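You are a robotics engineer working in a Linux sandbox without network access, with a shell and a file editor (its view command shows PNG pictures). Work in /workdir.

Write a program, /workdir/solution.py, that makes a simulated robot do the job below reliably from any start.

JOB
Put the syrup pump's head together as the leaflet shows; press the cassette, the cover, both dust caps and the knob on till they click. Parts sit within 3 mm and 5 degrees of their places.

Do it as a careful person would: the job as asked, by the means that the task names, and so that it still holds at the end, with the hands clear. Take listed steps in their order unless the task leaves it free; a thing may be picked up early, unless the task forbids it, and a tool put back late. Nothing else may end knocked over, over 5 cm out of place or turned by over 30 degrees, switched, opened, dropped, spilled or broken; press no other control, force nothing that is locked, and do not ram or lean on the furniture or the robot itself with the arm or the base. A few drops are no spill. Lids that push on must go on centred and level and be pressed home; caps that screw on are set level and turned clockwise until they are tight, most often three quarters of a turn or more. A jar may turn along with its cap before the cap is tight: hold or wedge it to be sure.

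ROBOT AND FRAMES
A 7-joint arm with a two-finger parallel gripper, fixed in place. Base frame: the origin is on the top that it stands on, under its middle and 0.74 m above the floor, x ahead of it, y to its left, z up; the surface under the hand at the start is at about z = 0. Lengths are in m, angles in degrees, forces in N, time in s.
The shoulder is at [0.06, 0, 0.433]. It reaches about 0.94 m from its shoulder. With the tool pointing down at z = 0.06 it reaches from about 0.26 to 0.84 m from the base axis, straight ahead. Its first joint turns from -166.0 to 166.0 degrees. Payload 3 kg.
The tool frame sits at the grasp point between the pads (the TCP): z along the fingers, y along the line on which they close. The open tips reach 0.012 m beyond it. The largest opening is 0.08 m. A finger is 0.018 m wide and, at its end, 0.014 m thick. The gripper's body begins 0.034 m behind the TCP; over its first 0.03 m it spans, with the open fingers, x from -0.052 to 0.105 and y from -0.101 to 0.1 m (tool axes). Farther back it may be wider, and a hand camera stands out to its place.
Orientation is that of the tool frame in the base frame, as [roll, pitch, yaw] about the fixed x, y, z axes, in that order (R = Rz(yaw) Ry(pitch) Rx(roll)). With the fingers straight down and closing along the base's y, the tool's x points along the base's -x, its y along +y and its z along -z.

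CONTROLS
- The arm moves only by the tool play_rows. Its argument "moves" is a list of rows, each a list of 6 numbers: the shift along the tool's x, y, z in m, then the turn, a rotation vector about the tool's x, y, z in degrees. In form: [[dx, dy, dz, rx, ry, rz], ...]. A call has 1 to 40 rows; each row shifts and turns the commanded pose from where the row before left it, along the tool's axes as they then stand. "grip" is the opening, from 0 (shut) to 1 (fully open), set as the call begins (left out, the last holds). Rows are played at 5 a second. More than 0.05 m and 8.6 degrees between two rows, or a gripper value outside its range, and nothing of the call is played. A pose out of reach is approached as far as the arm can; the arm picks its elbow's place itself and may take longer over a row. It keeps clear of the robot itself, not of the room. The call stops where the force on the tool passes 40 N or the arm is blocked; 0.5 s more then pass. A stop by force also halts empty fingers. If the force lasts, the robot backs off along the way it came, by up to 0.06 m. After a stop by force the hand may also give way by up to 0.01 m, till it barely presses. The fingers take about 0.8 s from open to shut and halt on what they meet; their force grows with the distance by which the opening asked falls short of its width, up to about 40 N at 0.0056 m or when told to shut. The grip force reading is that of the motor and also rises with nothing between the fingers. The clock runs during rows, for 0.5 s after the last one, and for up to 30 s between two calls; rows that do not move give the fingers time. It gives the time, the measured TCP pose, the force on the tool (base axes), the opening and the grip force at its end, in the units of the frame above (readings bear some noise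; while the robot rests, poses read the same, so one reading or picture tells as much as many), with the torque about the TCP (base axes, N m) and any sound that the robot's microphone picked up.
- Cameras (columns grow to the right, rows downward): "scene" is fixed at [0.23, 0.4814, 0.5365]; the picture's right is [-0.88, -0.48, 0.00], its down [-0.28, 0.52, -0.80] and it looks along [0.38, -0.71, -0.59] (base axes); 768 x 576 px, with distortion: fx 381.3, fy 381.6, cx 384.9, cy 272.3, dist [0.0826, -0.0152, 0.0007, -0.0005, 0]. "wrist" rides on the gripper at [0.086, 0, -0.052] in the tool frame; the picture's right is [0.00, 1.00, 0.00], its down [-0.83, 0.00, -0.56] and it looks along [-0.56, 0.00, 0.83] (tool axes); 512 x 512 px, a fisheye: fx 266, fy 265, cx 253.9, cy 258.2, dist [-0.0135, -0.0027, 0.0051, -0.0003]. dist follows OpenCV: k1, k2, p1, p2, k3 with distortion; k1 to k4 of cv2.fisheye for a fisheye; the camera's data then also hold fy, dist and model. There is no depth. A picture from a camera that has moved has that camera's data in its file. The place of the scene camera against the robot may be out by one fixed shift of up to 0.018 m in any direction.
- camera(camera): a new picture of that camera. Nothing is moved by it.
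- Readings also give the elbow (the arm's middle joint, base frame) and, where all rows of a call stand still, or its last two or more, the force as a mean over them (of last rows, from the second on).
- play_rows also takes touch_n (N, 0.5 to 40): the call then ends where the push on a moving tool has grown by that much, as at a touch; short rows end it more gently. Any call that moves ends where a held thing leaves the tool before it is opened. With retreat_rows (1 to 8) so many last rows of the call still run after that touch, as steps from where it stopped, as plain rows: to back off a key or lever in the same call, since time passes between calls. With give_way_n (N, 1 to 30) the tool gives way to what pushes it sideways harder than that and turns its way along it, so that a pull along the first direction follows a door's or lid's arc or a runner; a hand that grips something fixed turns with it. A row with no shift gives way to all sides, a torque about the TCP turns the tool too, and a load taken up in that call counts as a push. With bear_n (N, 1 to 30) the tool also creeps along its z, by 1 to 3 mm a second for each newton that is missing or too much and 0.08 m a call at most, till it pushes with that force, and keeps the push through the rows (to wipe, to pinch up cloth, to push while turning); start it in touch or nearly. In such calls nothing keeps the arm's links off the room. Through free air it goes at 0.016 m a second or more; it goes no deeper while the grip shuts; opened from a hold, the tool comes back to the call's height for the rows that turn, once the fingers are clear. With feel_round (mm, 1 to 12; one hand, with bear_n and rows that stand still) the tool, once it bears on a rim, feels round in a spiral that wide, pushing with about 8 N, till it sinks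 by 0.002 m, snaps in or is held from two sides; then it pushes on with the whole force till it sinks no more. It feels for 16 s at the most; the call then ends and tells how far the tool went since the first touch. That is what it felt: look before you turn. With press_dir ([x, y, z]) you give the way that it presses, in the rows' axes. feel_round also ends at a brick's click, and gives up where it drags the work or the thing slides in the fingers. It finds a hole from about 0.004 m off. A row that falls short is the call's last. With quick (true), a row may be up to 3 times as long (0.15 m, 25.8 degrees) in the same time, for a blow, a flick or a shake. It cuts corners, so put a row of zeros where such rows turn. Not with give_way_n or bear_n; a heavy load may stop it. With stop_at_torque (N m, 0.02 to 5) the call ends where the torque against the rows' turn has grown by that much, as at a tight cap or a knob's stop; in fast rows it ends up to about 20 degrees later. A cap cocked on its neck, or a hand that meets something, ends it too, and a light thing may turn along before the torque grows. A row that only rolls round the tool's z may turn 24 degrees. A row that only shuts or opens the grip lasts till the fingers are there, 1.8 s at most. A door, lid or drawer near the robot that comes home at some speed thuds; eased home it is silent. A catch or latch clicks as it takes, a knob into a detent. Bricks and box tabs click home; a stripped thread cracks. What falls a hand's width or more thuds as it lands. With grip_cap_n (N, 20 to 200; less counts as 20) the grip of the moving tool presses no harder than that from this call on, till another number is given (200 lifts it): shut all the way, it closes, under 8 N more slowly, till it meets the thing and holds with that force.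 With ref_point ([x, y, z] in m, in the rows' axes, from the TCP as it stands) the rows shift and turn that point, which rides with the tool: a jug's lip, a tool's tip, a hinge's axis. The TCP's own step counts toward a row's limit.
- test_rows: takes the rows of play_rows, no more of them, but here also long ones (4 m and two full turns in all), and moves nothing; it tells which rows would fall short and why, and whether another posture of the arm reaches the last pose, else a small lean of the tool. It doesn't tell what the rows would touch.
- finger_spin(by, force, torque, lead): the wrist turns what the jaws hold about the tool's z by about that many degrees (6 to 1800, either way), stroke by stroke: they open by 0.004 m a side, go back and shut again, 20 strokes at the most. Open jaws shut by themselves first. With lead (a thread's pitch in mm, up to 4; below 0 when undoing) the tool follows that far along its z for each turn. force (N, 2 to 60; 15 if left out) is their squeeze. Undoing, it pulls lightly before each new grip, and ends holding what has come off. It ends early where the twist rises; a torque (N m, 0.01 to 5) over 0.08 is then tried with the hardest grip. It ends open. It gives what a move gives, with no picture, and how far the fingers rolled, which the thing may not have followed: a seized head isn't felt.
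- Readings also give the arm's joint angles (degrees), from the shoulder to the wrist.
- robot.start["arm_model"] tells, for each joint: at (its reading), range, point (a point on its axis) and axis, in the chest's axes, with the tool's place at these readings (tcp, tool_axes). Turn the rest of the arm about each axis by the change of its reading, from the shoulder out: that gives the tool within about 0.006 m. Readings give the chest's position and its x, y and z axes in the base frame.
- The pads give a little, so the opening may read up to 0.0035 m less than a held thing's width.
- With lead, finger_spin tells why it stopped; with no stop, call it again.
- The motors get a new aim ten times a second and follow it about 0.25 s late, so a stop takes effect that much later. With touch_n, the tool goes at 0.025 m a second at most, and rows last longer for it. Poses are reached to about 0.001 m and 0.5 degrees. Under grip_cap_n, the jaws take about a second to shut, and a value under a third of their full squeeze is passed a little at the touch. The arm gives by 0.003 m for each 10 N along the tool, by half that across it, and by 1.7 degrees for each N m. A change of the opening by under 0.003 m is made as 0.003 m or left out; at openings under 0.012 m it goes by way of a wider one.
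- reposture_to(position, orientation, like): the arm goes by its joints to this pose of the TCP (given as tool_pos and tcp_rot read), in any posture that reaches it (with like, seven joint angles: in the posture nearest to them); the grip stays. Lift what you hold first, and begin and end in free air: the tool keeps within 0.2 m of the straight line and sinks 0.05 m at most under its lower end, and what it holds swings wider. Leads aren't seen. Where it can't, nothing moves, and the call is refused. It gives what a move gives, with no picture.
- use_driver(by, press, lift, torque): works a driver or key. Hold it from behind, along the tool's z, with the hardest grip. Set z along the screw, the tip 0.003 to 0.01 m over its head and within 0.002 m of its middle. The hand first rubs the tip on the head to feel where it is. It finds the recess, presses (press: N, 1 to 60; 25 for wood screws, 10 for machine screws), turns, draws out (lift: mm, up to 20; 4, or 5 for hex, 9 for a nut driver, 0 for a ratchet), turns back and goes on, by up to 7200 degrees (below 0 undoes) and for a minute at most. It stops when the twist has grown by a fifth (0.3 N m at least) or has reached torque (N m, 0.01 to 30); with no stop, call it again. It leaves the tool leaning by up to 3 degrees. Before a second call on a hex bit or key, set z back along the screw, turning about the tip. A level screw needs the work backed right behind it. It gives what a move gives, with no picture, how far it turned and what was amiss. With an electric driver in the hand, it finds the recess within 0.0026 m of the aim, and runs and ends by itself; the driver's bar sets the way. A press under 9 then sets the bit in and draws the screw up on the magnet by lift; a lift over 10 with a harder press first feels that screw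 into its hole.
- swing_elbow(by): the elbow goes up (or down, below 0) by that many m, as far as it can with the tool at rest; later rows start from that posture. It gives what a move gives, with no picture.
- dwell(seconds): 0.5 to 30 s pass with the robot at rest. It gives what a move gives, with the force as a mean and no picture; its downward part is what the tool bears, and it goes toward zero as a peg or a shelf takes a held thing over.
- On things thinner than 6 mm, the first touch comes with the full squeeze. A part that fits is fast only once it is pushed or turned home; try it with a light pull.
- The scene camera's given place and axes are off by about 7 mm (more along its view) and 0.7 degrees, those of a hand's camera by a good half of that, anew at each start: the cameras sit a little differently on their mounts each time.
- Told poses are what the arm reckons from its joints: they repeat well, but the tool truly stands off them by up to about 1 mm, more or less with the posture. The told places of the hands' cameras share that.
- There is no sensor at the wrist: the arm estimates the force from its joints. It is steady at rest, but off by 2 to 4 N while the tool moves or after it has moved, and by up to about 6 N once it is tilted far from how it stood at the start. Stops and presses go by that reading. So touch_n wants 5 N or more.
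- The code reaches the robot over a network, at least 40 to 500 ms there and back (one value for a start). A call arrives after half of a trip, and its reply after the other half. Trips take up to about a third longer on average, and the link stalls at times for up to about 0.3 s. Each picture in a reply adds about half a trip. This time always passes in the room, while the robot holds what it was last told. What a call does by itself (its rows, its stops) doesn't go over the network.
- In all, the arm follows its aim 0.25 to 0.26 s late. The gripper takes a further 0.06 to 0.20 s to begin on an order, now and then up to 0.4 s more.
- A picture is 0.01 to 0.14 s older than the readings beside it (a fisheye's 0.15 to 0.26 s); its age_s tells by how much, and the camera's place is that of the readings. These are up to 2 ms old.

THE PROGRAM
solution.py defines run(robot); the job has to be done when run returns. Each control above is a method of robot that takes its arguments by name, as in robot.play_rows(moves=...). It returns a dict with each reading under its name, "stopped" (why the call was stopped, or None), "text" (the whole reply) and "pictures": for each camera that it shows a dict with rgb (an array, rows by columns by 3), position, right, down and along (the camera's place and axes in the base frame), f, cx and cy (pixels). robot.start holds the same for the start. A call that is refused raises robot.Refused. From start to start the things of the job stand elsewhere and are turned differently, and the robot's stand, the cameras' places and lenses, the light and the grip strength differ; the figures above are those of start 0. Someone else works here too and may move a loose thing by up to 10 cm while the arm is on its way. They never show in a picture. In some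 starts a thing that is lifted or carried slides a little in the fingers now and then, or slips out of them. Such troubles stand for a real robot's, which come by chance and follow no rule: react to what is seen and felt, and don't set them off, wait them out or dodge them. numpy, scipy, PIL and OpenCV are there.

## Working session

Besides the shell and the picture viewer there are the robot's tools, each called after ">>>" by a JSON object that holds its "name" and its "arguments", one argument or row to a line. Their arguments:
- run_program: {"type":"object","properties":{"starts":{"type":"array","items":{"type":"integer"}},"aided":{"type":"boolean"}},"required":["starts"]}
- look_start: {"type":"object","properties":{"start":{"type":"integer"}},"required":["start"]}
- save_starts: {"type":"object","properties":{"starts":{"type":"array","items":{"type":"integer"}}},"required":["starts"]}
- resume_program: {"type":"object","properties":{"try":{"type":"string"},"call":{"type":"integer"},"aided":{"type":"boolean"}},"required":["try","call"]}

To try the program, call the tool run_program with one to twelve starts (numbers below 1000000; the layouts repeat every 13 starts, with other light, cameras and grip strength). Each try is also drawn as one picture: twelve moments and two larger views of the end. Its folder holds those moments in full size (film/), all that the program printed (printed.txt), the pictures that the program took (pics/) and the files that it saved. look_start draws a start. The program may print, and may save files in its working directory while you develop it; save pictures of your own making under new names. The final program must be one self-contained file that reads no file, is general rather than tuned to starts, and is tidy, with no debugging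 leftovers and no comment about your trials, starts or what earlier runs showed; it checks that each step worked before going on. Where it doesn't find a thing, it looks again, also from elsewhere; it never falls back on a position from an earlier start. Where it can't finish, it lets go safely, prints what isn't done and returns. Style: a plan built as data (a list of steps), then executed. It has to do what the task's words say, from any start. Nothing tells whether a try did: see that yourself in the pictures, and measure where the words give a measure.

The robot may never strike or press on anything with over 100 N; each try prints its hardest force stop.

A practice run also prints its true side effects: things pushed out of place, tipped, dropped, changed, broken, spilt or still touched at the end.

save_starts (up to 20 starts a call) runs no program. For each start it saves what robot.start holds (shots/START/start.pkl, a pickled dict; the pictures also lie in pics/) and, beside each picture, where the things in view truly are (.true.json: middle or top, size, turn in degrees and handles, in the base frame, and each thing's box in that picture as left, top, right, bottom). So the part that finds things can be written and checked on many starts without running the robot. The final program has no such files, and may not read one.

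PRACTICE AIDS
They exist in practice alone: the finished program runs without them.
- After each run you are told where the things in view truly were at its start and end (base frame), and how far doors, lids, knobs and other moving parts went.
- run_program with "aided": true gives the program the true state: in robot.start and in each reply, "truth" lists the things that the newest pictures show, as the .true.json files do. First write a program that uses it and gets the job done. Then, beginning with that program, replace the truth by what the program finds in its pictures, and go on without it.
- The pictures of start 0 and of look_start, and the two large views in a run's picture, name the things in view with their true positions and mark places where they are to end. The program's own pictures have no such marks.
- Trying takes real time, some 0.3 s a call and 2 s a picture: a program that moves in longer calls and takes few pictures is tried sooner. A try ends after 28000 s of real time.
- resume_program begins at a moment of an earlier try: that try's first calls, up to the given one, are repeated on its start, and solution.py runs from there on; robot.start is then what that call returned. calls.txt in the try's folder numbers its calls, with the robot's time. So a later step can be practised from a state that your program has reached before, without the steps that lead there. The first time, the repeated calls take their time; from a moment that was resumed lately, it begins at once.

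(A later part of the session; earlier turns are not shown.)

View /workdir/m1.png

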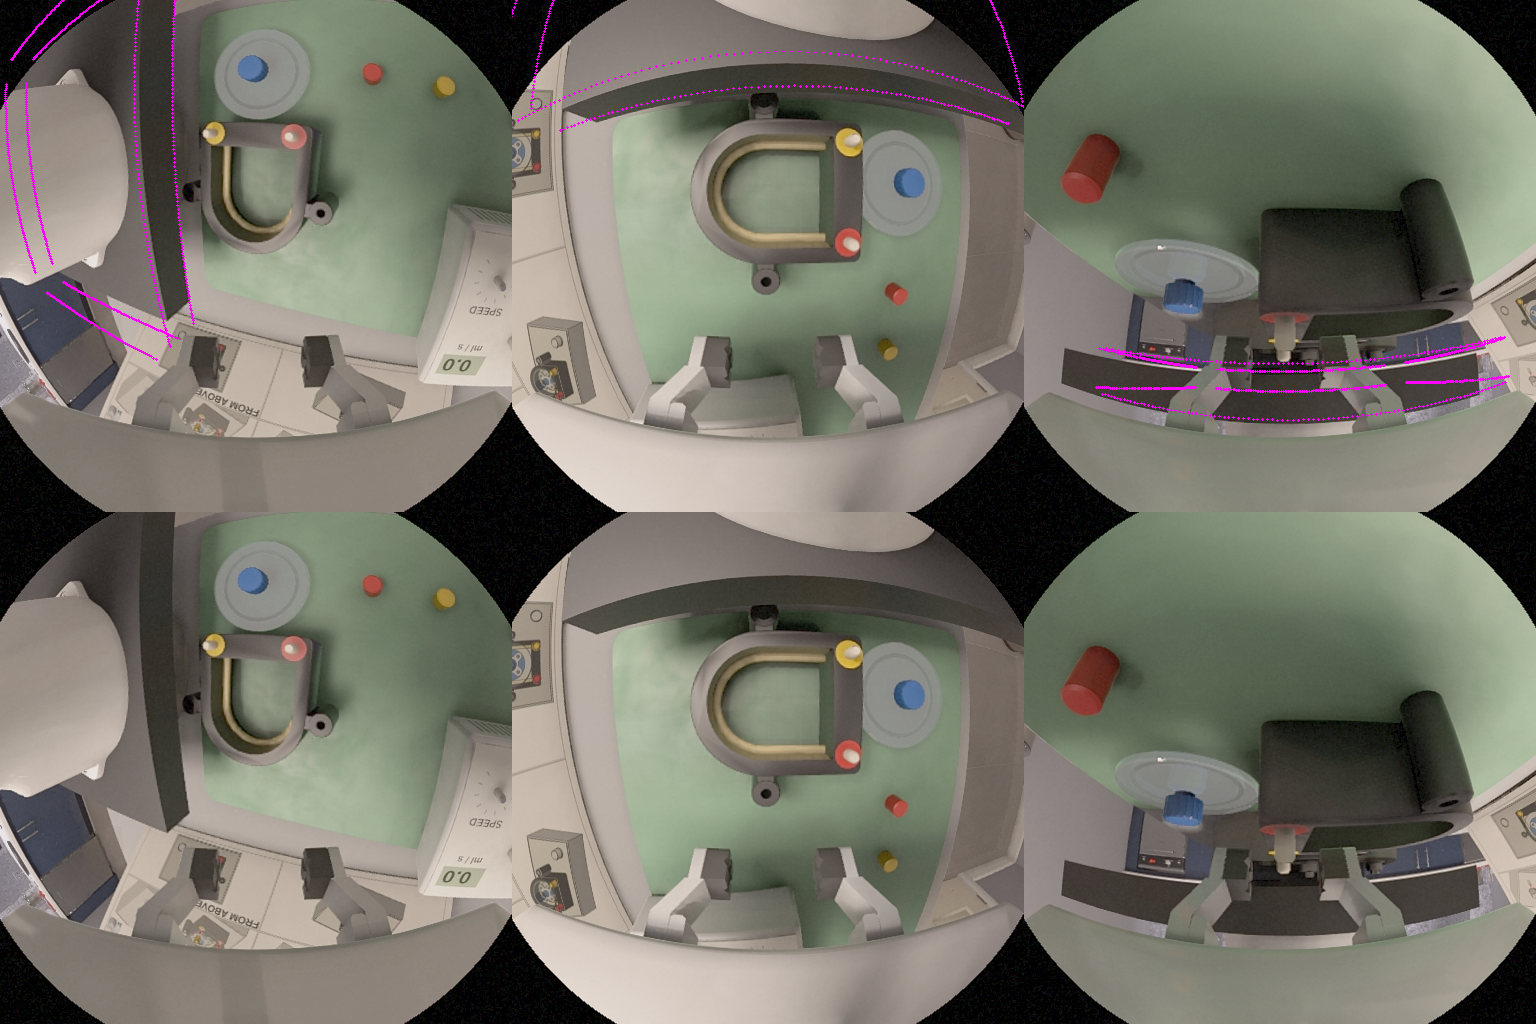

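```bash
cd /workdir/dev; wc -l v_*.py; cat v_job.py
```

```text
  228 v_arm.py
  295 v_bench.py
  324 v_core.py
  161 v_fit.py
  236 v_hand.py
  429 v_job.py
  200 v_parts.py
 1873 total


# ---------------------------------------------------------------- carrying out the plan

LOOKOUTS = ((-200, 0), (200, 0), (0, -70), (-110, 80), (130, 80), (-290, -60), (110, -80), (-110, -80))
TRIES = 10
MOST_PUSH = 30      # N


def room_round(pose, opening, points):
    """How much room the hand has at this pose, in rough steps up to 6 mm; 0 if it has none."""
    points = points[np.linalg.norm(points[:, :2] - pose[:2, 3], axis=1) < 240]
    solids = (hand_shape(opening), CAMERA_BODY)
    return next((room for room in (6, 3, 1) if not any(shape.strikes(pose, points, room) for shape in solids)), 0)


class Job(Hand):
    """Takes the plan's steps one by one."""

    def wanted(self):
        return [step.kind for step in PLAN if step not in self.bench.built]

    def survey(self, kinds, astray=False):
        """Looks from one place after another till a part of each kind is known."""
        bench = self.bench
        for spot in LOOKOUTS if astray else LOOKOUTS[:3]:
            if all(len(bench.known(kind)) >= kinds.count(kind) for kind in kinds):
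                return
            point = apply(bench.mat, (*spot, 0))
            view = self.look_over(point, 170 if bench.fallen else 150, yaw_of(bench.mat) - 90)
            bench.update(view, self.wanted(), point, 210, astray)
            print('  loose', [(p.kind.name, *np.round(p.pose[:3, 3]).astype(int).tolist(), round(p.quality, 2)) for p in self.bench.loose])  #D
        for kind in kinds:
            bench.spot_askew(kind)

    def prepare(self):
        self.find_drive()
        self.calibrate()
        self.survey(self.wanted())

    # ------------------------------------------------------------ taking a part

    def placing(self, step, held, opening):
        """The best turn for the part on its seat, as its pose in the base's frame, or None if the hand has no room."""
        arm, bench = self.arm, self.bench
        points, base, options = bench.obstacles(), bench.pose_of(step.base), []
        for yaw in (0,) if step.kind.period else range(0, 360, 15):
            seat = flat(*step.seat, yaw)
            goal = base @ seat @ inv(held)
            if arm.can_face(goal) and tilt_of(goal @ DOWN) < 33:
                swing = abs(wrap(heading_of(goal) - yaw_of(base) - step.facing))
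                options.append((swing + 7 * arm.side_lean(goal) + 7 * abs(arm.strain(goal)), seat, goal))
        options.sort(key=lambda option: option[0])
        return next((seat for _, seat, goal in options if room_round(raised(goal, 3), opening + 4, points)), None)

    def hover(self, pose):
        return self.arm.eased(pose @ frame((0, 0, -24)))

    def off_the_floor(self, pose):
        return raised(pose, max(0, self.bench.support(pose[:3, 3]) + 1.8 - hand_shape(0).lowest(pose)))

    def holds(self, part, step):
        """Yields the ways to take an upright part, each as its cost, the hold and the tool's pose."""
        for hold in () if part.tumbled else part.kind.holds:
            for heading, lean in product(hold.headings, range(-30, 66, 5)):
                pose = part.pose @ pointing_down(hold.point, heading, lean)
                swing = abs(wrap(heading_of(pose) - yaw_of(self.bench.drive) - step.facing))
                if tilt_of(pose @ DOWN) < LEANS[1] + 1:
                    yield hold.cost + tilt_of(pose @ DOWN) / 4 + swing / 200, hold, pose

    @staticmethod
    def waist_holds(part):
        """The same for a small part, whichever way up: with the tips at its waist, best so that it can be righted."""
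        kind = part.kind
        for swing, lean in product(range(0, 360, 15), (0, 20, 32, *LEANS)):
            skew = abs(wrap(swing, 90)) * part.lying
            width = kind.height if part.lying and abs(wrap(swing, 180)) > 45 else kind.holds[0].width
            pose = pointing_down(part.middle[:3, 3], part.course + swing, lean) @ frame((3 - TIP) * UP)
            cost = resting(inv(pose) @ part.gripped(pose))[1] / 2 + abs(lean) / 10 + skew / 2
            if kind.toppled and skew < 45:
                yield 30 + cost, Hold((0, 0, 0), width, spare=10 + skew / 5), pose

    @staticmethod
    def top_holds(part):
        """The same for a part that stands in a tight place: with the tips just round its top."""
        kind, width = part.kind, part.kind.holds[0].width
        for heading, lean, spare in product(range(0, 360, 15), (0, -12, 12, 25, *LEANS), (10, 6)):
            pose = part.pose @ pointing_down((kind.height - 5.5) * UP, heading, lean) @ frame(-TIP * UP)
            if not (kind.keyed or part.tumbled):
                yield 45 + abs(lean) / 4 - spare / 2, Hold((0, 0, 0), width, spare=spare, firm=False), pose

    def grasps(self, part, step):
        """Yields the holds that the hand has room for, each with the tool's pose in the part's frame, the best first.

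        Last come those with which the part can't go onto its seat, but can be moved to a better place.
        """
        arm, bench, queue, roundabout = self.arm, self.bench, [], []
        for cost, hold, pose in (*self.holds(part, step), *self.waist_holds(part), *self.top_holds(part)):
            if arm.can_face(pose):
                cost += arm.side_lean(pose) / 5 + abs(arm.strain(raised(pose, 8))) / 2
                heappush(queue, (cost, len(queue), False, hold, inv(part.pose) @ pose))
        points, own = bench.obstacles(but=part), apply(part.pose, part.kind.shape.hull)
        while queue:
            cost, rank, measured, hold, grasp = heappop(queue)
            pose, opening = self.off_the_floor(part.pose @ grasp), hold.width + hold.spare
            if not measured:
                room = min(room_round(at, opening, points) for at in (pose, self.hover(pose)))
                clear = CAMERA_BODY.lowest(pose) > MAT_TOP + 4 and arm.column_gap(pose) > COLUMN
                clear = clear and not bench.screens(part.middle[:3, 3], apply(self.hover(pose), EYE))
                if room and clear and room_round(pose, opening, own):
                    heappush(queue, (cost + 6 - room, rank, True, hold, grasp))
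            elif not (part.upright and hold.firm) or self.placing(step, inv(grasp), hold.width) is not None:
                yield hold, grasp
            else:
                roundabout.append((hold, grasp))
        yield from roundabout

    def approach(self, part, step):
        """Brings the open fingers over the part for the best grasp that the arm can make, with a little to spare."""
        arm = self.arm
        for hold, grasp in islice(self.grasps(part, step), 20):
            pose = part.pose @ grasp
            inward = shifted(pose, -3 * toward(arm.outward(pose)))
            arm.grip(hold.width + hold.spare)
            print('  grasp', pz(grasp @ DOWN))  #D
            if arm.posture(pose) is not None and self.get_to(self.hover(pose)):
                if arm.reaches(pose, inward, self.hover(inward)):
                    return hold, grasp
        raise Setback(f"the hand has no room round the {part.kind.name}")

    def look_at_part(self, step):
        """The part for this step, as a fresh picture from above shows it."""
        kind, bench = step.kind, self.bench
        self.survey([kind])
        if not bench.known(kind):
            bench.fallen.add(kind)
            self.survey([kind], astray=True)
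        if not bench.known(kind):
            bench.duds = []
            raise Setback(f"no {kind.name} is to be seen")
        known = max(bench.known(kind), key=lambda part: part.quality - part.tumbled)
        heading = next((heading_of(known.pose @ grasp) for _, grasp in self.grasps(known, step)), 0)
        point = np.r_[known.middle[:2, 3], known.shape.lowest(known.pose)]
        view = self.look_over(point, 45 + kind.radius, heading, 0 if known.lying else 70)
        bench.update(view, self.wanted(), point, 70, astray=kind in bench.fallen)
        bench.loose = [other for other in bench.loose if other is not known]
        part = min(bench.known(kind), key=lambda other: apart(other.middle, known.middle), default=None)
        if part is None or apart(part.middle, known.middle) > 25:
            raise bench.forget(known)
        if kind in bench.fallen:
            part.pose = right_way_up(view, part)
        return part, view

    def pick(self, step):
        arm, bench, kind = self.arm, self.bench, step.kind
        part, top = self.look_at_part(step)
        hold, grasp = self.approach(part, step)
        close, others = self.view(), bench.things(but=part)
        tilt = 2 * (abs(tilt_of(part.pose) - part.rest) > 0.1 or kind in bench.fallen and kind.period > 0)
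        yaw = 3 * bool(kind.period or part.lying)
        pose = fit([top, close], part.shape, part.pose, (2, 2, 1.5, tilt, tilt, yaw), others)
        alone = fit([close], part.shape, pose, (1, 1, 0, 0, 0, 0), others)
        print('  part', pz(part.pose), '->', pz(pose), (alone - pose)[:2, 3], [round(agreement(v, part.shape, p, others), 2) for v, p in ((top, pose), (close, pose), (close, alone))])  #D
        if agreement(close, part.shape, alone, others) < 0.4 or apart(alone, pose) > 1.5:
            raise bench.forget(part)
        part.pose = pose
        goal = self.off_the_floor(pose @ grasp)
        if not arm.go(self.hover(goal), goal, pace=3, touch_n=8):
            raise Setback(f"the fingers met something beside the {kind.name}")
        held, arm.clicked = inv(arm.pose) @ part.gripped(arm.pose), False
        arm.grip(0)
        bench.remove(part)
        if not 0.7 * hold.width < arm.opening < hold.width + 2:
            raise Setback(f"the fingers missed the {kind.name}")
        held[1, 3] = (inv(pose @ grasp) @ part.gripped(goal))[1, 3]
        self.part, self.hold, self.held, self.taken = part, hold, held, held
        arm.go(raised(arm.aim, 4), raised(arm.aim, 4) @ frame((0, 0, -6)), pace=4)
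        self.check_load()

    def take(self, step):
        """Takes the part so that it can go onto its seat, if need be after moving or righting it; gives the seat."""
        for _ in range(TRIES):
            self.pick(step)
            firm = self.part.upright and self.hold.firm and self.arm.opening > self.hold.width - 4.5
            seat = self.placing(step, self.held, self.arm.opening) if firm else None
            if seat is not None:
                return seat
            self.set_down()
        raise Setback("the hand has no room at the seat")

    def check_hold(self, view):
        """Brings the held part's pose in the tool up to date: it may have slid or turned in the fingers."""
        kind, guess = self.part.kind, view.tool @ self.taken
        pads = pointing_down(apply(view.tool, (0, 0, 6)), heading_of(view.tool))
        doubt = np.array((0.5, 1, 1.5, 1, 1, 2) if kind.period else (0, 1, 1.5, 0, 0, 0))
        view.occluders, options = view.occluders[:1], []
        for drop, turn in product(range(0, 11, 2), (0, -5, 5, -10, 10)):
            start = pads @ frame(turn=(0, turn, 0)) @ inv(pads) @ raised(guess, -drop)
            pose = fit([view], kind.shape, start, doubt + (0, 0, 0, 0, 2 * bool(turn), 0), pivot=pads)
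            shown = agreement(view, kind.shape, pose)
            if shown > 0.7 or not options:
                options.append((shown - 0.12 * bool(drop) - 0.2 * bool(turn) - 0.005 * abs(turn), pose))
        pose = max(options, key=lambda option: option[0])[1]
        print('  held', (inv(pads) @ pose @ inv(guess) @ pads)[:3, 3], turn_of(inv(pads) @ pose @ inv(guess) @ pads), round(options[0][0], 2), round(agreement(view, kind.shape, pose), 2), 'kept' if pose is options[0][1] else 'SLID')  #D
        self.held = inv(view.tool) @ pose

    # ------------------------------------------------------------ putting it on

    def sight_seat(self, step, seat):
        """Finds the base anew, from above and from over the seat, and stays there."""
        bench, base = self.bench, step.base
        (shape, others), pose = bench.model_of(base), bench.pose_of(base)
        top = self.look_over(apply(pose, base.landmark), 60, heading_of(pose @ seat @ inv(self.held)))
        pose = home_in(top, shape, pose, 3, 8 if base is ROTOR else 1, 1, others)
        print('  base', pz(bench.pose_of(base)), '->', pz(pose), round(agreement(top, shape, pose, others), 2))  #D
        if agreement(top, shape, pose, others) < 0.45:
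            self.find_drive()
            raise Setback(f"the {base.name} is not where it was")
        self.travel(raised(pose @ seat @ inv(self.held), step.depth + 14))
        near = self.view()
        pose = fit([top, near], shape, pose, (2, 2, 1, 0, 0, 2), others)
        print('  base', pz(pose), [round(agreement(v, shape, pose, others), 2) for v in (top, near)])  #D
        bench.set_pose(base, pose)
        return near

    def place(self, step, seat):
        arm, bench = self.arm, self.bench
        self.check_hold(self.sight_seat(step, seat))
        goal = bench.pose_of(step.base) @ seat @ inv(self.held)
        arm.settle(raised(goal, step.depth + 2.5))
        unloaded = arm.force
        arm.view()  #D

        def gap():
            self.check_load()
            print('  gap', round(arm.pose[2, 3] - goal[2, 3], 2))  #D
            return arm.pose[2, 3] - goal[2, 3]

        arm.go(raised(arm.aim, -step.depth - 5), pace=1.5, touch_n=8)
        if gap() > step.depth - 2.5:
            arm.view()  #D
            arm.play([STILL] * 10, bear_n=10, feel_round=3)
            arm.aim = arm.pose
        arm.bear_down(unloaded, 12, lambda: gap() < (3.2 if step.press else 2.2))
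        if gap() > min(6, step.depth - 1.5):
            raise Setback(f"the {step.kind.name} doesn't slide on")
        arm.view()  #D
        if step.kind is STAR:
            self.square_rotor()
        self.release()
        bench.built[step] = seat

    def square_rotor(self):
        """The rotor has play on its shaft; turns it back to the middle by the held star plate."""
        arm, bench = self.arm, self.bench
        rotor = bench.pose_of(ROTOR)
        twist = wrap(yaw_of(bench.drive) - yaw_of(rotor), 90)
        if abs(twist) > 1.5:
            move = turned(rotor, (twist + 0.8 * np.sign(twist)) * UP) @ inv(rotor)
            arm.go(raised(arm.aim, 1), raised(move @ arm.aim, 1))
            bench.set_pose(ROTOR, turned(rotor, twist * UP))

    def release(self):
        self.arm.grip(self.arm.opening + 5.5)
        self.part = None
        self.arm.go(raised(self.arm.aim, 35), pace=8)

    def press(self, step):
        """Pushes on the part with the fingertips till it clicks."""
        arm, bench, spot = self.arm, self.bench, step.press
        pose, points = bench.pose_of(step.kind), bench.obstacles()
        poses = [pose @ raised(pointing_down(spot.point, heading), TIP) for heading in spot.headings]
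        poses = sorted(filter(arm.can_face, poses), key=lambda at: abs(arm.roll(at) - arm.joints[6]))
        touch = next((at for at in poses if room_round(raised(at, 2), spot.width, points)), None)
        if touch is None:
            raise Setback(f"the hand has no room to press the {step.kind.name}")
        arm.grip(spot.width)
        self.travel(raised(touch, 14))
        unloaded = arm.force
        arm.go(arm.allowing(raised(touch, -2)), pace=1.5, touch_n=8)
        clicked = arm.bear_down(unloaded, MOST_PUSH, lambda: arm.clicked)
        print('  pressed', clicked, arm.pose[2, 3] - touch[2, 3])  #D
        arm.go(raised(arm.aim, 30), pace=8)
        if not clicked:
            raise Setback(f"the {step.kind.name} doesn't click")

    def confirm(self, step):
        """Checks on pictures, if need be from several sides, that the part sits on its seat."""
        bench, kind = self.bench, step.kind
        seat, heading = bench.pose_of(step.base) @ bench.built[step], heading_of(self.arm.aim)
        others, views = bench.assembly()[:-1], [self.view()]
        for swing in (0, 90, -90):
            views.append(self.look_over(apply(seat, kind.landmark), 65, heading + swing))
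            pose, shown = self.find_over(views, kind, seat, (0,), others)
            if shown < 0.6:
                pose, shown = self.find_over(views, kind, seat, np.arange(0, step.depth + 4, 4), others)
            pose = bench.right_way_round(views, kind, pose, others)
            error = inv(seat) @ pose
            print('  seated', pz(error), [round(agreement(view, kind.shape, pose, others), 2) for view in views])  #D
            if shown > 0.5 and norm(error[:3, 3]) < 3.5 and abs(yaw_of(error)) < 5:
                return
        del bench.built[step]
        if shown > 0.5:
            bench.loose.append(Part(kind, pose, SURE))
        else:
            bench.fallen.add(kind)
            self.hunt(seat)
        raise Setback(f"the {kind.name} is not on its seat")

    @staticmethod
    def find_over(views, kind, seat, heights, others):
        """The part's pose near one of these heights over its seat, and how well it shows there."""
        poses = [fit(views, kind.shape, raised(seat, height), (0.5, 0.5, 3, 0, 0, 2 * bool(kind.period)), others)
                 for height in heights]
        return max(((pose, max(agreement(view, kind.shape, pose, others) for view in views)) for pose in poses),
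                   key=lambda hit: hit[1])

    # ------------------------------------------------------------ when something goes wrong

    def hunt(self, where):
        """Looks round a place for a part that has fallen there."""
        point = np.r_[where[:2, 3], self.bench.support(where[:3, 3])]
        view = self.look_over(point, 130, heading_of(self.arm.aim))
        self.bench.update(view, self.wanted(), point, 150, astray=True)
        print('  loose', [(p.kind.name, *np.round(p.pose[:3, 3]).astype(int).tolist(), round(p.quality, 2)) for p in self.bench.loose])  #D

    def landed(self, tool):
        """The held part as it comes to rest if it is let go at this pose of the tool."""
        kind, pose = self.part.kind, tool @ self.held
        axis = np.cross(UP, pose[:3, 2])
        pose = turned(pose, (resting(self.held)[1] - tilt_of(pose)) * axis / max(norm(axis), 1e-9))
        return Part(kind, raised(pose, self.bench.support(pose[:3, 3]) - kind.shape.lowest(pose)), SURE)

    def lower(self, depth):
        """Lets the held part down till it rests, and lets go of it."""
        self.arm.go(raised(self.arm.aim, -depth), pace=2, touch_n=7)
        self.check_load()
        self.bench.loose.append(self.landed(self.arm.pose))
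        self.release()

    def can_right(self, part):
        """Whether the part is upright, or can be taken so that it may be set down upright."""
        best = (part.pose @ grasp for _, grasp in islice(self.grasps(part, None), 1))
        return not part.tumbled or any(resting(inv(pose) @ part.gripped(pose))[1] == 0 for pose in best)

    def set_down(self):
        """Puts the held part on the mat, as near to upright as the hand can, where it is easy to take again."""
        arm, bench, kind, points = self.arm, self.bench, self.part.kind, self.bench.obstacles()
        lean, tilt = resting(self.held)

        def awkwardness(pose):
            part = pose @ self.held
            if tilt:
                return -part[:3, 2] @ toward(arm.outward(pose))
            return abs(wrap(yaw_of(part) - yaw_of(bench.drive))) if kind.period else arm.side_lean(pose)

        for spot in bench.free_spots(kind.radius)[:120:3]:
            poses = filter(arm.can_face, (pointing_down(spot, heading, lean) for heading in range(0, 360, 15)))
            for pose in sorted(poses, key=awkwardness)[:7]:
                part = pose @ self.held
                goal = shifted(pose, (*(spot[:2] - part[:2, 3]), MAT_TOP - kind.shape.lowest(part)))
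                if not arm.strain(goal) and room_round(goal, arm.opening + 6, points) > 1:
                    if self.can_right(self.landed(goal)) and self.get_to(raised(goal, 15)):
                        return self.lower(15.5)
        raise Setback(f"there is no room to set the {kind.name} down")

    def recover(self, step):
        """Gets the hand empty and clear, and finds out where a part that slipped has ended."""
        arm, bench = self.arm, self.bench
        if self.part and not self.lost():
            arm.go(raised(arm.pose, 30), pace=5)
            if not self.lost():
                return self.set_down()
        fallen, self.part = self.part and [arm.pose @ self.held], None
        if fallen:
            bench.fallen.add(step.kind)
        arm.grip(arm.opening + 7)
        arm.go(arm.eased(raised(arm.pose, 30)), pace=8)
        if fallen and apart(fallen[0], bench.seat(step)) < 10:
            bench.built[step] = frame(step.seat)
        elif fallen:
            self.hunt(fallen[0])

    # ------------------------------------------------------------ the steps in their order

    def mount(self, step):
        if step not in self.bench.built:
            self.place(step, self.take(step))
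        if step.press and not self.arm.clicked:
            self.confirm(step)
            self.press(step)
        self.confirm(step)

    def attempt(self, title, action, step=None):
        """Tries an action till it works, tidying up after each setback."""
        for tried in range(TRIES):
            tag(title)  #D
            try:
                if tried:
                    self.recover(step)
                return action()
            except Halt:
                raise
            except (Setback, self.arm.robot.Refused) as setback:
                print(f"{title}: {setback}")
        raise Setback(f"gave up after {TRIES} tries")

    def let_go(self):
        """Leaves the hand empty and above the things."""
        if self.part and not self.lost():
            try:
                self.set_down()
            except Setback:
                self.lower(self.arm.pose[2, 3])
        self.arm.grip(self.arm.opening + 7)
        self.arm.go(self.arm.eased(raised(self.arm.pose, 60)), pace=8)


def run(robot):
    job, left = Job(robot), list(PLAN)
    try:
        job.attempt("finding the parts", job.prepare)
        for step in PLAN:
            job.attempt(step.title, partial(job.mount, step), step)
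            left.remove(step)
    except Setback as setback:
        print(f"Stopped: {setback}. Not done: " + "; ".join(step.title for step in left))
    with suppress(Setback, robot.Refused):
        job.let_go()
```

```bash
cd /workdir/dev; cat v_hand.py
```

```text
# ---------------------------------------------------------------- moving and looking among the things

def level_lean(held):
    """The tool's lean at which a part is upright, given its pose in the tool."""
    return np.degrees(np.arctan2(held[0, 2], -held[2, 2]))


def resting(held):
    """The tool's lean at which to set a part down, and the tilt at which it then comes to rest: upright if may be."""
    if abs(held[1, 2]) > 0.7:
        return 0.0, 90
    for tilt in (0, 90, -90, 180):
        lean = wrap(level_lean(held) + tilt)
        if LEANS[0] - 23 < lean < LEANS[1] + 23:
            return np.clip(lean, *LEANS), abs(tilt)


class Hand:
    """The arm among the things on the bench, with the part that it holds and that part's pose in the tool."""

    def __init__(self, robot):
        self.arm, self.bench = Arm(robot), Bench()
        self.part = self.held = self.taken = self.hold = None
        self.bumps = 0

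    def lost(self):
        return self.part is not None and self.arm.opening < 0.6 * self.hold.width

    def load(self, pose):
        return [(self.part.kind.shape, pose @ self.held)] if self.part else []

    def level(self):
        """The tool's lean at which the held part is level."""
        return level_lean(self.held) if self.part else 0.0

    def clear_at(self, pose, points, margin):
        """Whether the hand and its load keep that far off the points and the mat."""
        points = points[np.linalg.norm(points[:, :2] - pose[:2, 3], axis=1) < 240]
        solids = [(hand_shape(self.arm.opening), pose), (CAMERA_BODY, pose), *self.load(pose)]
        return not any(shape.lowest(at) < MAT_TOP + margin or shape.strikes(at, points, margin) for shape, at in solids)

    def above(self, pose, points):
        """The lowest pose over this one at which the hand and its load are well clear."""
        while not self.clear_at(self.arm.eased(pose), points, 10):
            pose = raised(pose, 5)
        return pose

    def route(self, start, end, points):
        """Upright poses from over the start to over the end, above all that lies between and no higher than need be."""
        arm = self.arm
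        turn = arm.roll(start) - arm.roll(end) + arm.outward(end) - arm.outward(start)
        path = [pointing_down(mix(start[:3, 3], end[:3, 3], t), heading_of(start) + t * turn)
                for t in np.linspace(0, 1, int(max(apart(start, end) / 22, abs(turn) / 7.5)) + 2)]
        heights = np.array([self.above(pose, points)[2, 3] for pose in path])
        rows_between = np.abs(np.arange(len(path))[:, None] - np.arange(len(path)))
        heights = (heights - 20 * np.maximum(rows_between - 1, 0)).max(1)
        return [arm.eased(raised(pose, height - pose[2, 3])) for pose, height in zip(path, heights)]

    def stations(self, pose, near, points):
        """Yields poses with their joint angles over this one, and over a place at which the hand turns freely."""
        arm = self.arm
        for out in {0, max(0, PORCH - apart(pose, frame(arm.shoulder)))}:
            lowest = self.above(shifted(pose, out * toward(arm.outward(pose))), points)
            for station in (arm.eased(raised(lowest, lift)) for lift in (0, 40, 90, 170)):
                joints = arm.chain.joints_for(station, near)
                if joints is not None and arm.column_gap(station) > min(COLUMN + 30, arm.column_gap(pose) - 3):
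                    yield station, joints

    def sweep(self, start, end, points, leeway):
        """The stations on the way by the joints from one to another; none if the hand doesn't stay clear.

        More are put in where it would sag or stray. A long swing of a twisted arm gets `leeway` as extra room.
        """
        arm, chain = self.arm, self.arm.chain
        if arm.was_refused(start[1], end[1]):
            return []
        angles = mix(start[1], end[1], 0.5)
        sag = (mix(start[0], end[0], 0.5) - chain.tool_at(angles))[:3, 3]
        if (sag[2] > 20 or norm(sag) > 120) and norm(end[1] - start[1]) > 20:
            middle = raised(chain.tool_at(angles), sag[2])
            angles = chain.joints_for(middle, angles)
            first = angles is not None and self.sweep(start, (middle, angles), points, leeway)
            second = first and self.sweep((middle, angles), end, points, leeway)
            return first + second if second else []
        gap = min(COLUMN + 30, arm.column_gap(start[0]), arm.column_gap(end[0])) - 3
        count = np.abs((end[1] - start[1]) / (1.2, 1.2, 1.5, 1.5, 3, 3, 5)).max()
        poses = (chain.tool_at(mix(start[1], end[1], t)) for t in np.linspace(0, 1, int(count) + 2)[1:])
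        margin = 5 + leeway * (count > 10 and max(twist_of(start[1]), twist_of(end[1])) > 15)
        return [end] if all(arm.column_gap(at) > gap and self.clear_at(at, points, margin) for at in poses) else []

    def swings(self, goal, joints, points, leeway):
        """The shortest way by the joints to over the goal, as a list of stations; empty if there is none."""
        arm = self.arm
        ends = list(self.stations(goal, joints, points))
        nodes = [(arm.pose, arm.joints), *ends, *self.stations(arm.pose, arm.joints, points)]
        queue, ways = [(0, 0, 0, 0)], {0: []}
        while queue and ends:
            _, length, before, k = heappop(queue)
            leg = [] if k in ways else self.sweep(nodes[before], nodes[k], points, leeway)
            if leg and k == 1:
                return ways[before] + leg
            if leg or not length:
                ways[k] = ways[before] + leg
                for after, (_, angles) in enumerate(nodes):
                    longer = length + 5 + norm((angles - nodes[k][1])[:6])
                    heappush(queue, (longer + norm((angles - joints)[:6]), longer, k, after))
        return []

    def check_load(self):
        if self.lost():
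            raise Setback(f"the {self.part.kind.name} slipped out of the fingers")

    def check_move(self, goal):
        self.check_load()
        self.bumps += "force" in (self.arm.stopped or "")
        if self.arm.stopped and self.bumps > 1:
            raise Halt("the arm keeps meeting something on its way")
        if self.arm.stopped or norm(self.arm.pose[:3, 3] - goal[:3, 3]) > 15:
            raise Setback(self.arm.stopped or "the arm didn't get there")

    def get_to(self, goal, detours=3):
        """Goes to the goal, by rows where the arm is at ease and else by its joints; says whether there was a way."""
        arm, points = self.arm, self.bench.obstacles()
        joints = arm.posture(goal)
        if joints is None or arm.column_gap(goal) < COLUMN:
            print('  no posture', pz(goal @ DOWN))  #D
            return False
        easy = at_ease(goal, joints) and at_ease(arm.aim, arm.joints) and abs(joints[0] - arm.joints[0]) < 60
        path = self.route(arm.aim, goal, points) if easy else []
        if path and arm.reaches(*path[::1 + len(path) // 25], path[-1], goal):
            arm.go(path[0], *path, path[-1], goal, pace=30)
        else:
            if not self.clear_at(arm.pose, points, 10):
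                arm.go(arm.eased(self.above(arm.aim, points)), pace=10)
                self.check_load()
            way = self.swings(goal, joints, points, 35) or self.swings(goal, joints, points, 0)
            print('  way', len(way), 'to', pz(goal @ DOWN))  #D
            if not way:
                return False
            for station, angles in way:
                if not arm.swing(station, angles):
                    return detours > 0 and self.get_to(goal, detours - 1)
                self.check_move(station)
            if norm(way[-1][0] - goal) > 0.01:
                arm.go(goal, pace=10)
        self.check_move(goal)
        arm.aim = arm.pose
        return True

    def travel(self, *goals):
        """Goes to the first of the goals that the arm can get to."""
        if not any(map(self.get_to, goals)):
            raise Setback("the arm can't get there")

    def view(self):
        view = self.arm.view()
        view.occluders += self.load(view.tool)
        return view

    def look_over(self, point, height, heading, past=70):
        """A picture from above the point, with the camera toward that heading if the arm can do so with ease."""
        arm, points, options = self.arm, self.bench.obstacles(), []
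        for swing, ahead, lift in product(SQUARE, (past, past - 50, past - 100), (0, 50)):
            place = point + (height + lift) * UP - ahead * toward(heading + swing)
            wish = pointing_down(place, heading + swing, self.level())
            pose = arm.eased(self.above(wish, points))
            if arm.can_face(pose):
                cost = tilt_of(pose @ inv(wish)) + 15 * (swing > 0) + (pose[2, 3] - point[2] - height) / 10 - ahead / 3
                options.append((cost + 100 * self.bench.screens(point, apply(pose, EYE)), pose))
        self.travel(*(pose for _, pose in sorted(options, key=lambda option: option[0])))
        return self.view()

    def overviews(self):
        """Yields pictures from high above: where the mat is or seems to be, or else from ahead of the robot."""
        arm, mat = self.arm, self.bench.mat
        if mat is None:
            rough = find_mat(arm.view("scene"), 0.6)
            guesses = [rough] * (rough is not None) + [flat(*480 * toward(angle), angle - 90) for angle in (0, -35, 35)]
        else:
            guesses = [mat @ flat(x) for x in (0, -90, 90)]
        for guess, side in product(guesses, (-90, 90)):
            pose = arm.eased(pointing_down((*guess[:2, 3], 330), yaw_of(guess) + side))
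            arm.go(arm.eased(raised(arm.aim, max(0, 330 - arm.aim[2, 3]))), rest=0)
            if arm.can_face(pose) and self.get_to(pose):
                yield self.view()

    def find_drive(self):
        """Finds the mat and the drive's case from afar, and from close by which way round it stands."""
        bench = self.bench
        for view in self.overviews():
            mat = find_mat(view, 0.85)
            case = None if mat is None else find_case(view, mat)
            if case is None:
                continue
            close = self.look_over(case[:3, 3], 110, heading_of(self.arm.aim))
            drive, quality = read_drive(close, [case @ flat(yaw=yaw) @ frame(-DRIVE_MIDDLE) for yaw in (0, 180)])
            print('  drive', pz(drive), quality)  #D
            if quality > 0.45:
                bench.drive = flat(*drive[:2, 3], DRIVE_TOP, yaw_of(drive))
                bench.mat = mat @ flat(yaw=180 * (abs(wrap(yaw_of(mat) - yaw_of(drive))) > 90))
                return
        raise Setback("the drive is nowhere to be seen")

    def calibrate(self):
        """Works out how the camera really sits on the hand, from the drive's print as it shows from all sides."""
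        arm, drive, views, pairs = self.arm, self.bench.drive, [], []
        poses = [drive @ flat(45, -15, 0, swing) @ pointing_down(place, 0)
                 for swing in SQUARE for place in ((-75, -55, 90), (-30, 55, 110))]
        for pose in sorted(filter(arm.can_face, poses), key=arm.roll):
            self.travel(arm.eased(pose))
            view = self.view()
            seen, quality = read_drive(view, [drive])
            print('  cal', pz(seen), quality)  #D
            if quality > 0.5:
                views.append(view)
                pairs.append(match(view, DRIVE.shape, seen, (), 2))
        if len(views) < 3:
            raise Setback("the drive's print doesn't show clearly")
        terms = np.vstack([np.hstack([view.tool[:3, :3], np.eye(3)[:, :2]]) for view in views])
        reach = np.concatenate([view.told[:3, 3] - view.tool[:3, 3] for view in views])
        arm.told_offset = np.r_[np.linalg.lstsq(terms, reach, rcond=None)[0][3:], 0]

        def residuals(x):
            mount, place = frame(x[:3], x[3:6]), drive @ flat(x[6], x[7], 0, x[8])
            return np.concatenate([misfit(view, shifted(view.told, -arm.told_offset) @ mount, place, paired)
                                   for view, paired in zip(views, pairs)])

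        x, clear = np.zeros(9), np.concatenate([paired[3] for paired in pairs])
        for scale in (30, 5, 1.5, 0.8):
            x = solve(residuals, clear, x, np.array([8, 8, 8, 1, 1, 1, 30, 30, 10.0]), scale)
        print('  cal', x, arm.told_offset, np.median(np.abs(residuals(x))))  #D
        if np.median(np.abs(residuals(x))) > 0.6:
            raise Setback("the pictures of the drive don't agree")
        arm.mount_error, self.bench.drive = frame(x[:3], x[3:6]), drive @ flat(x[6], x[7], 0, x[8])
```

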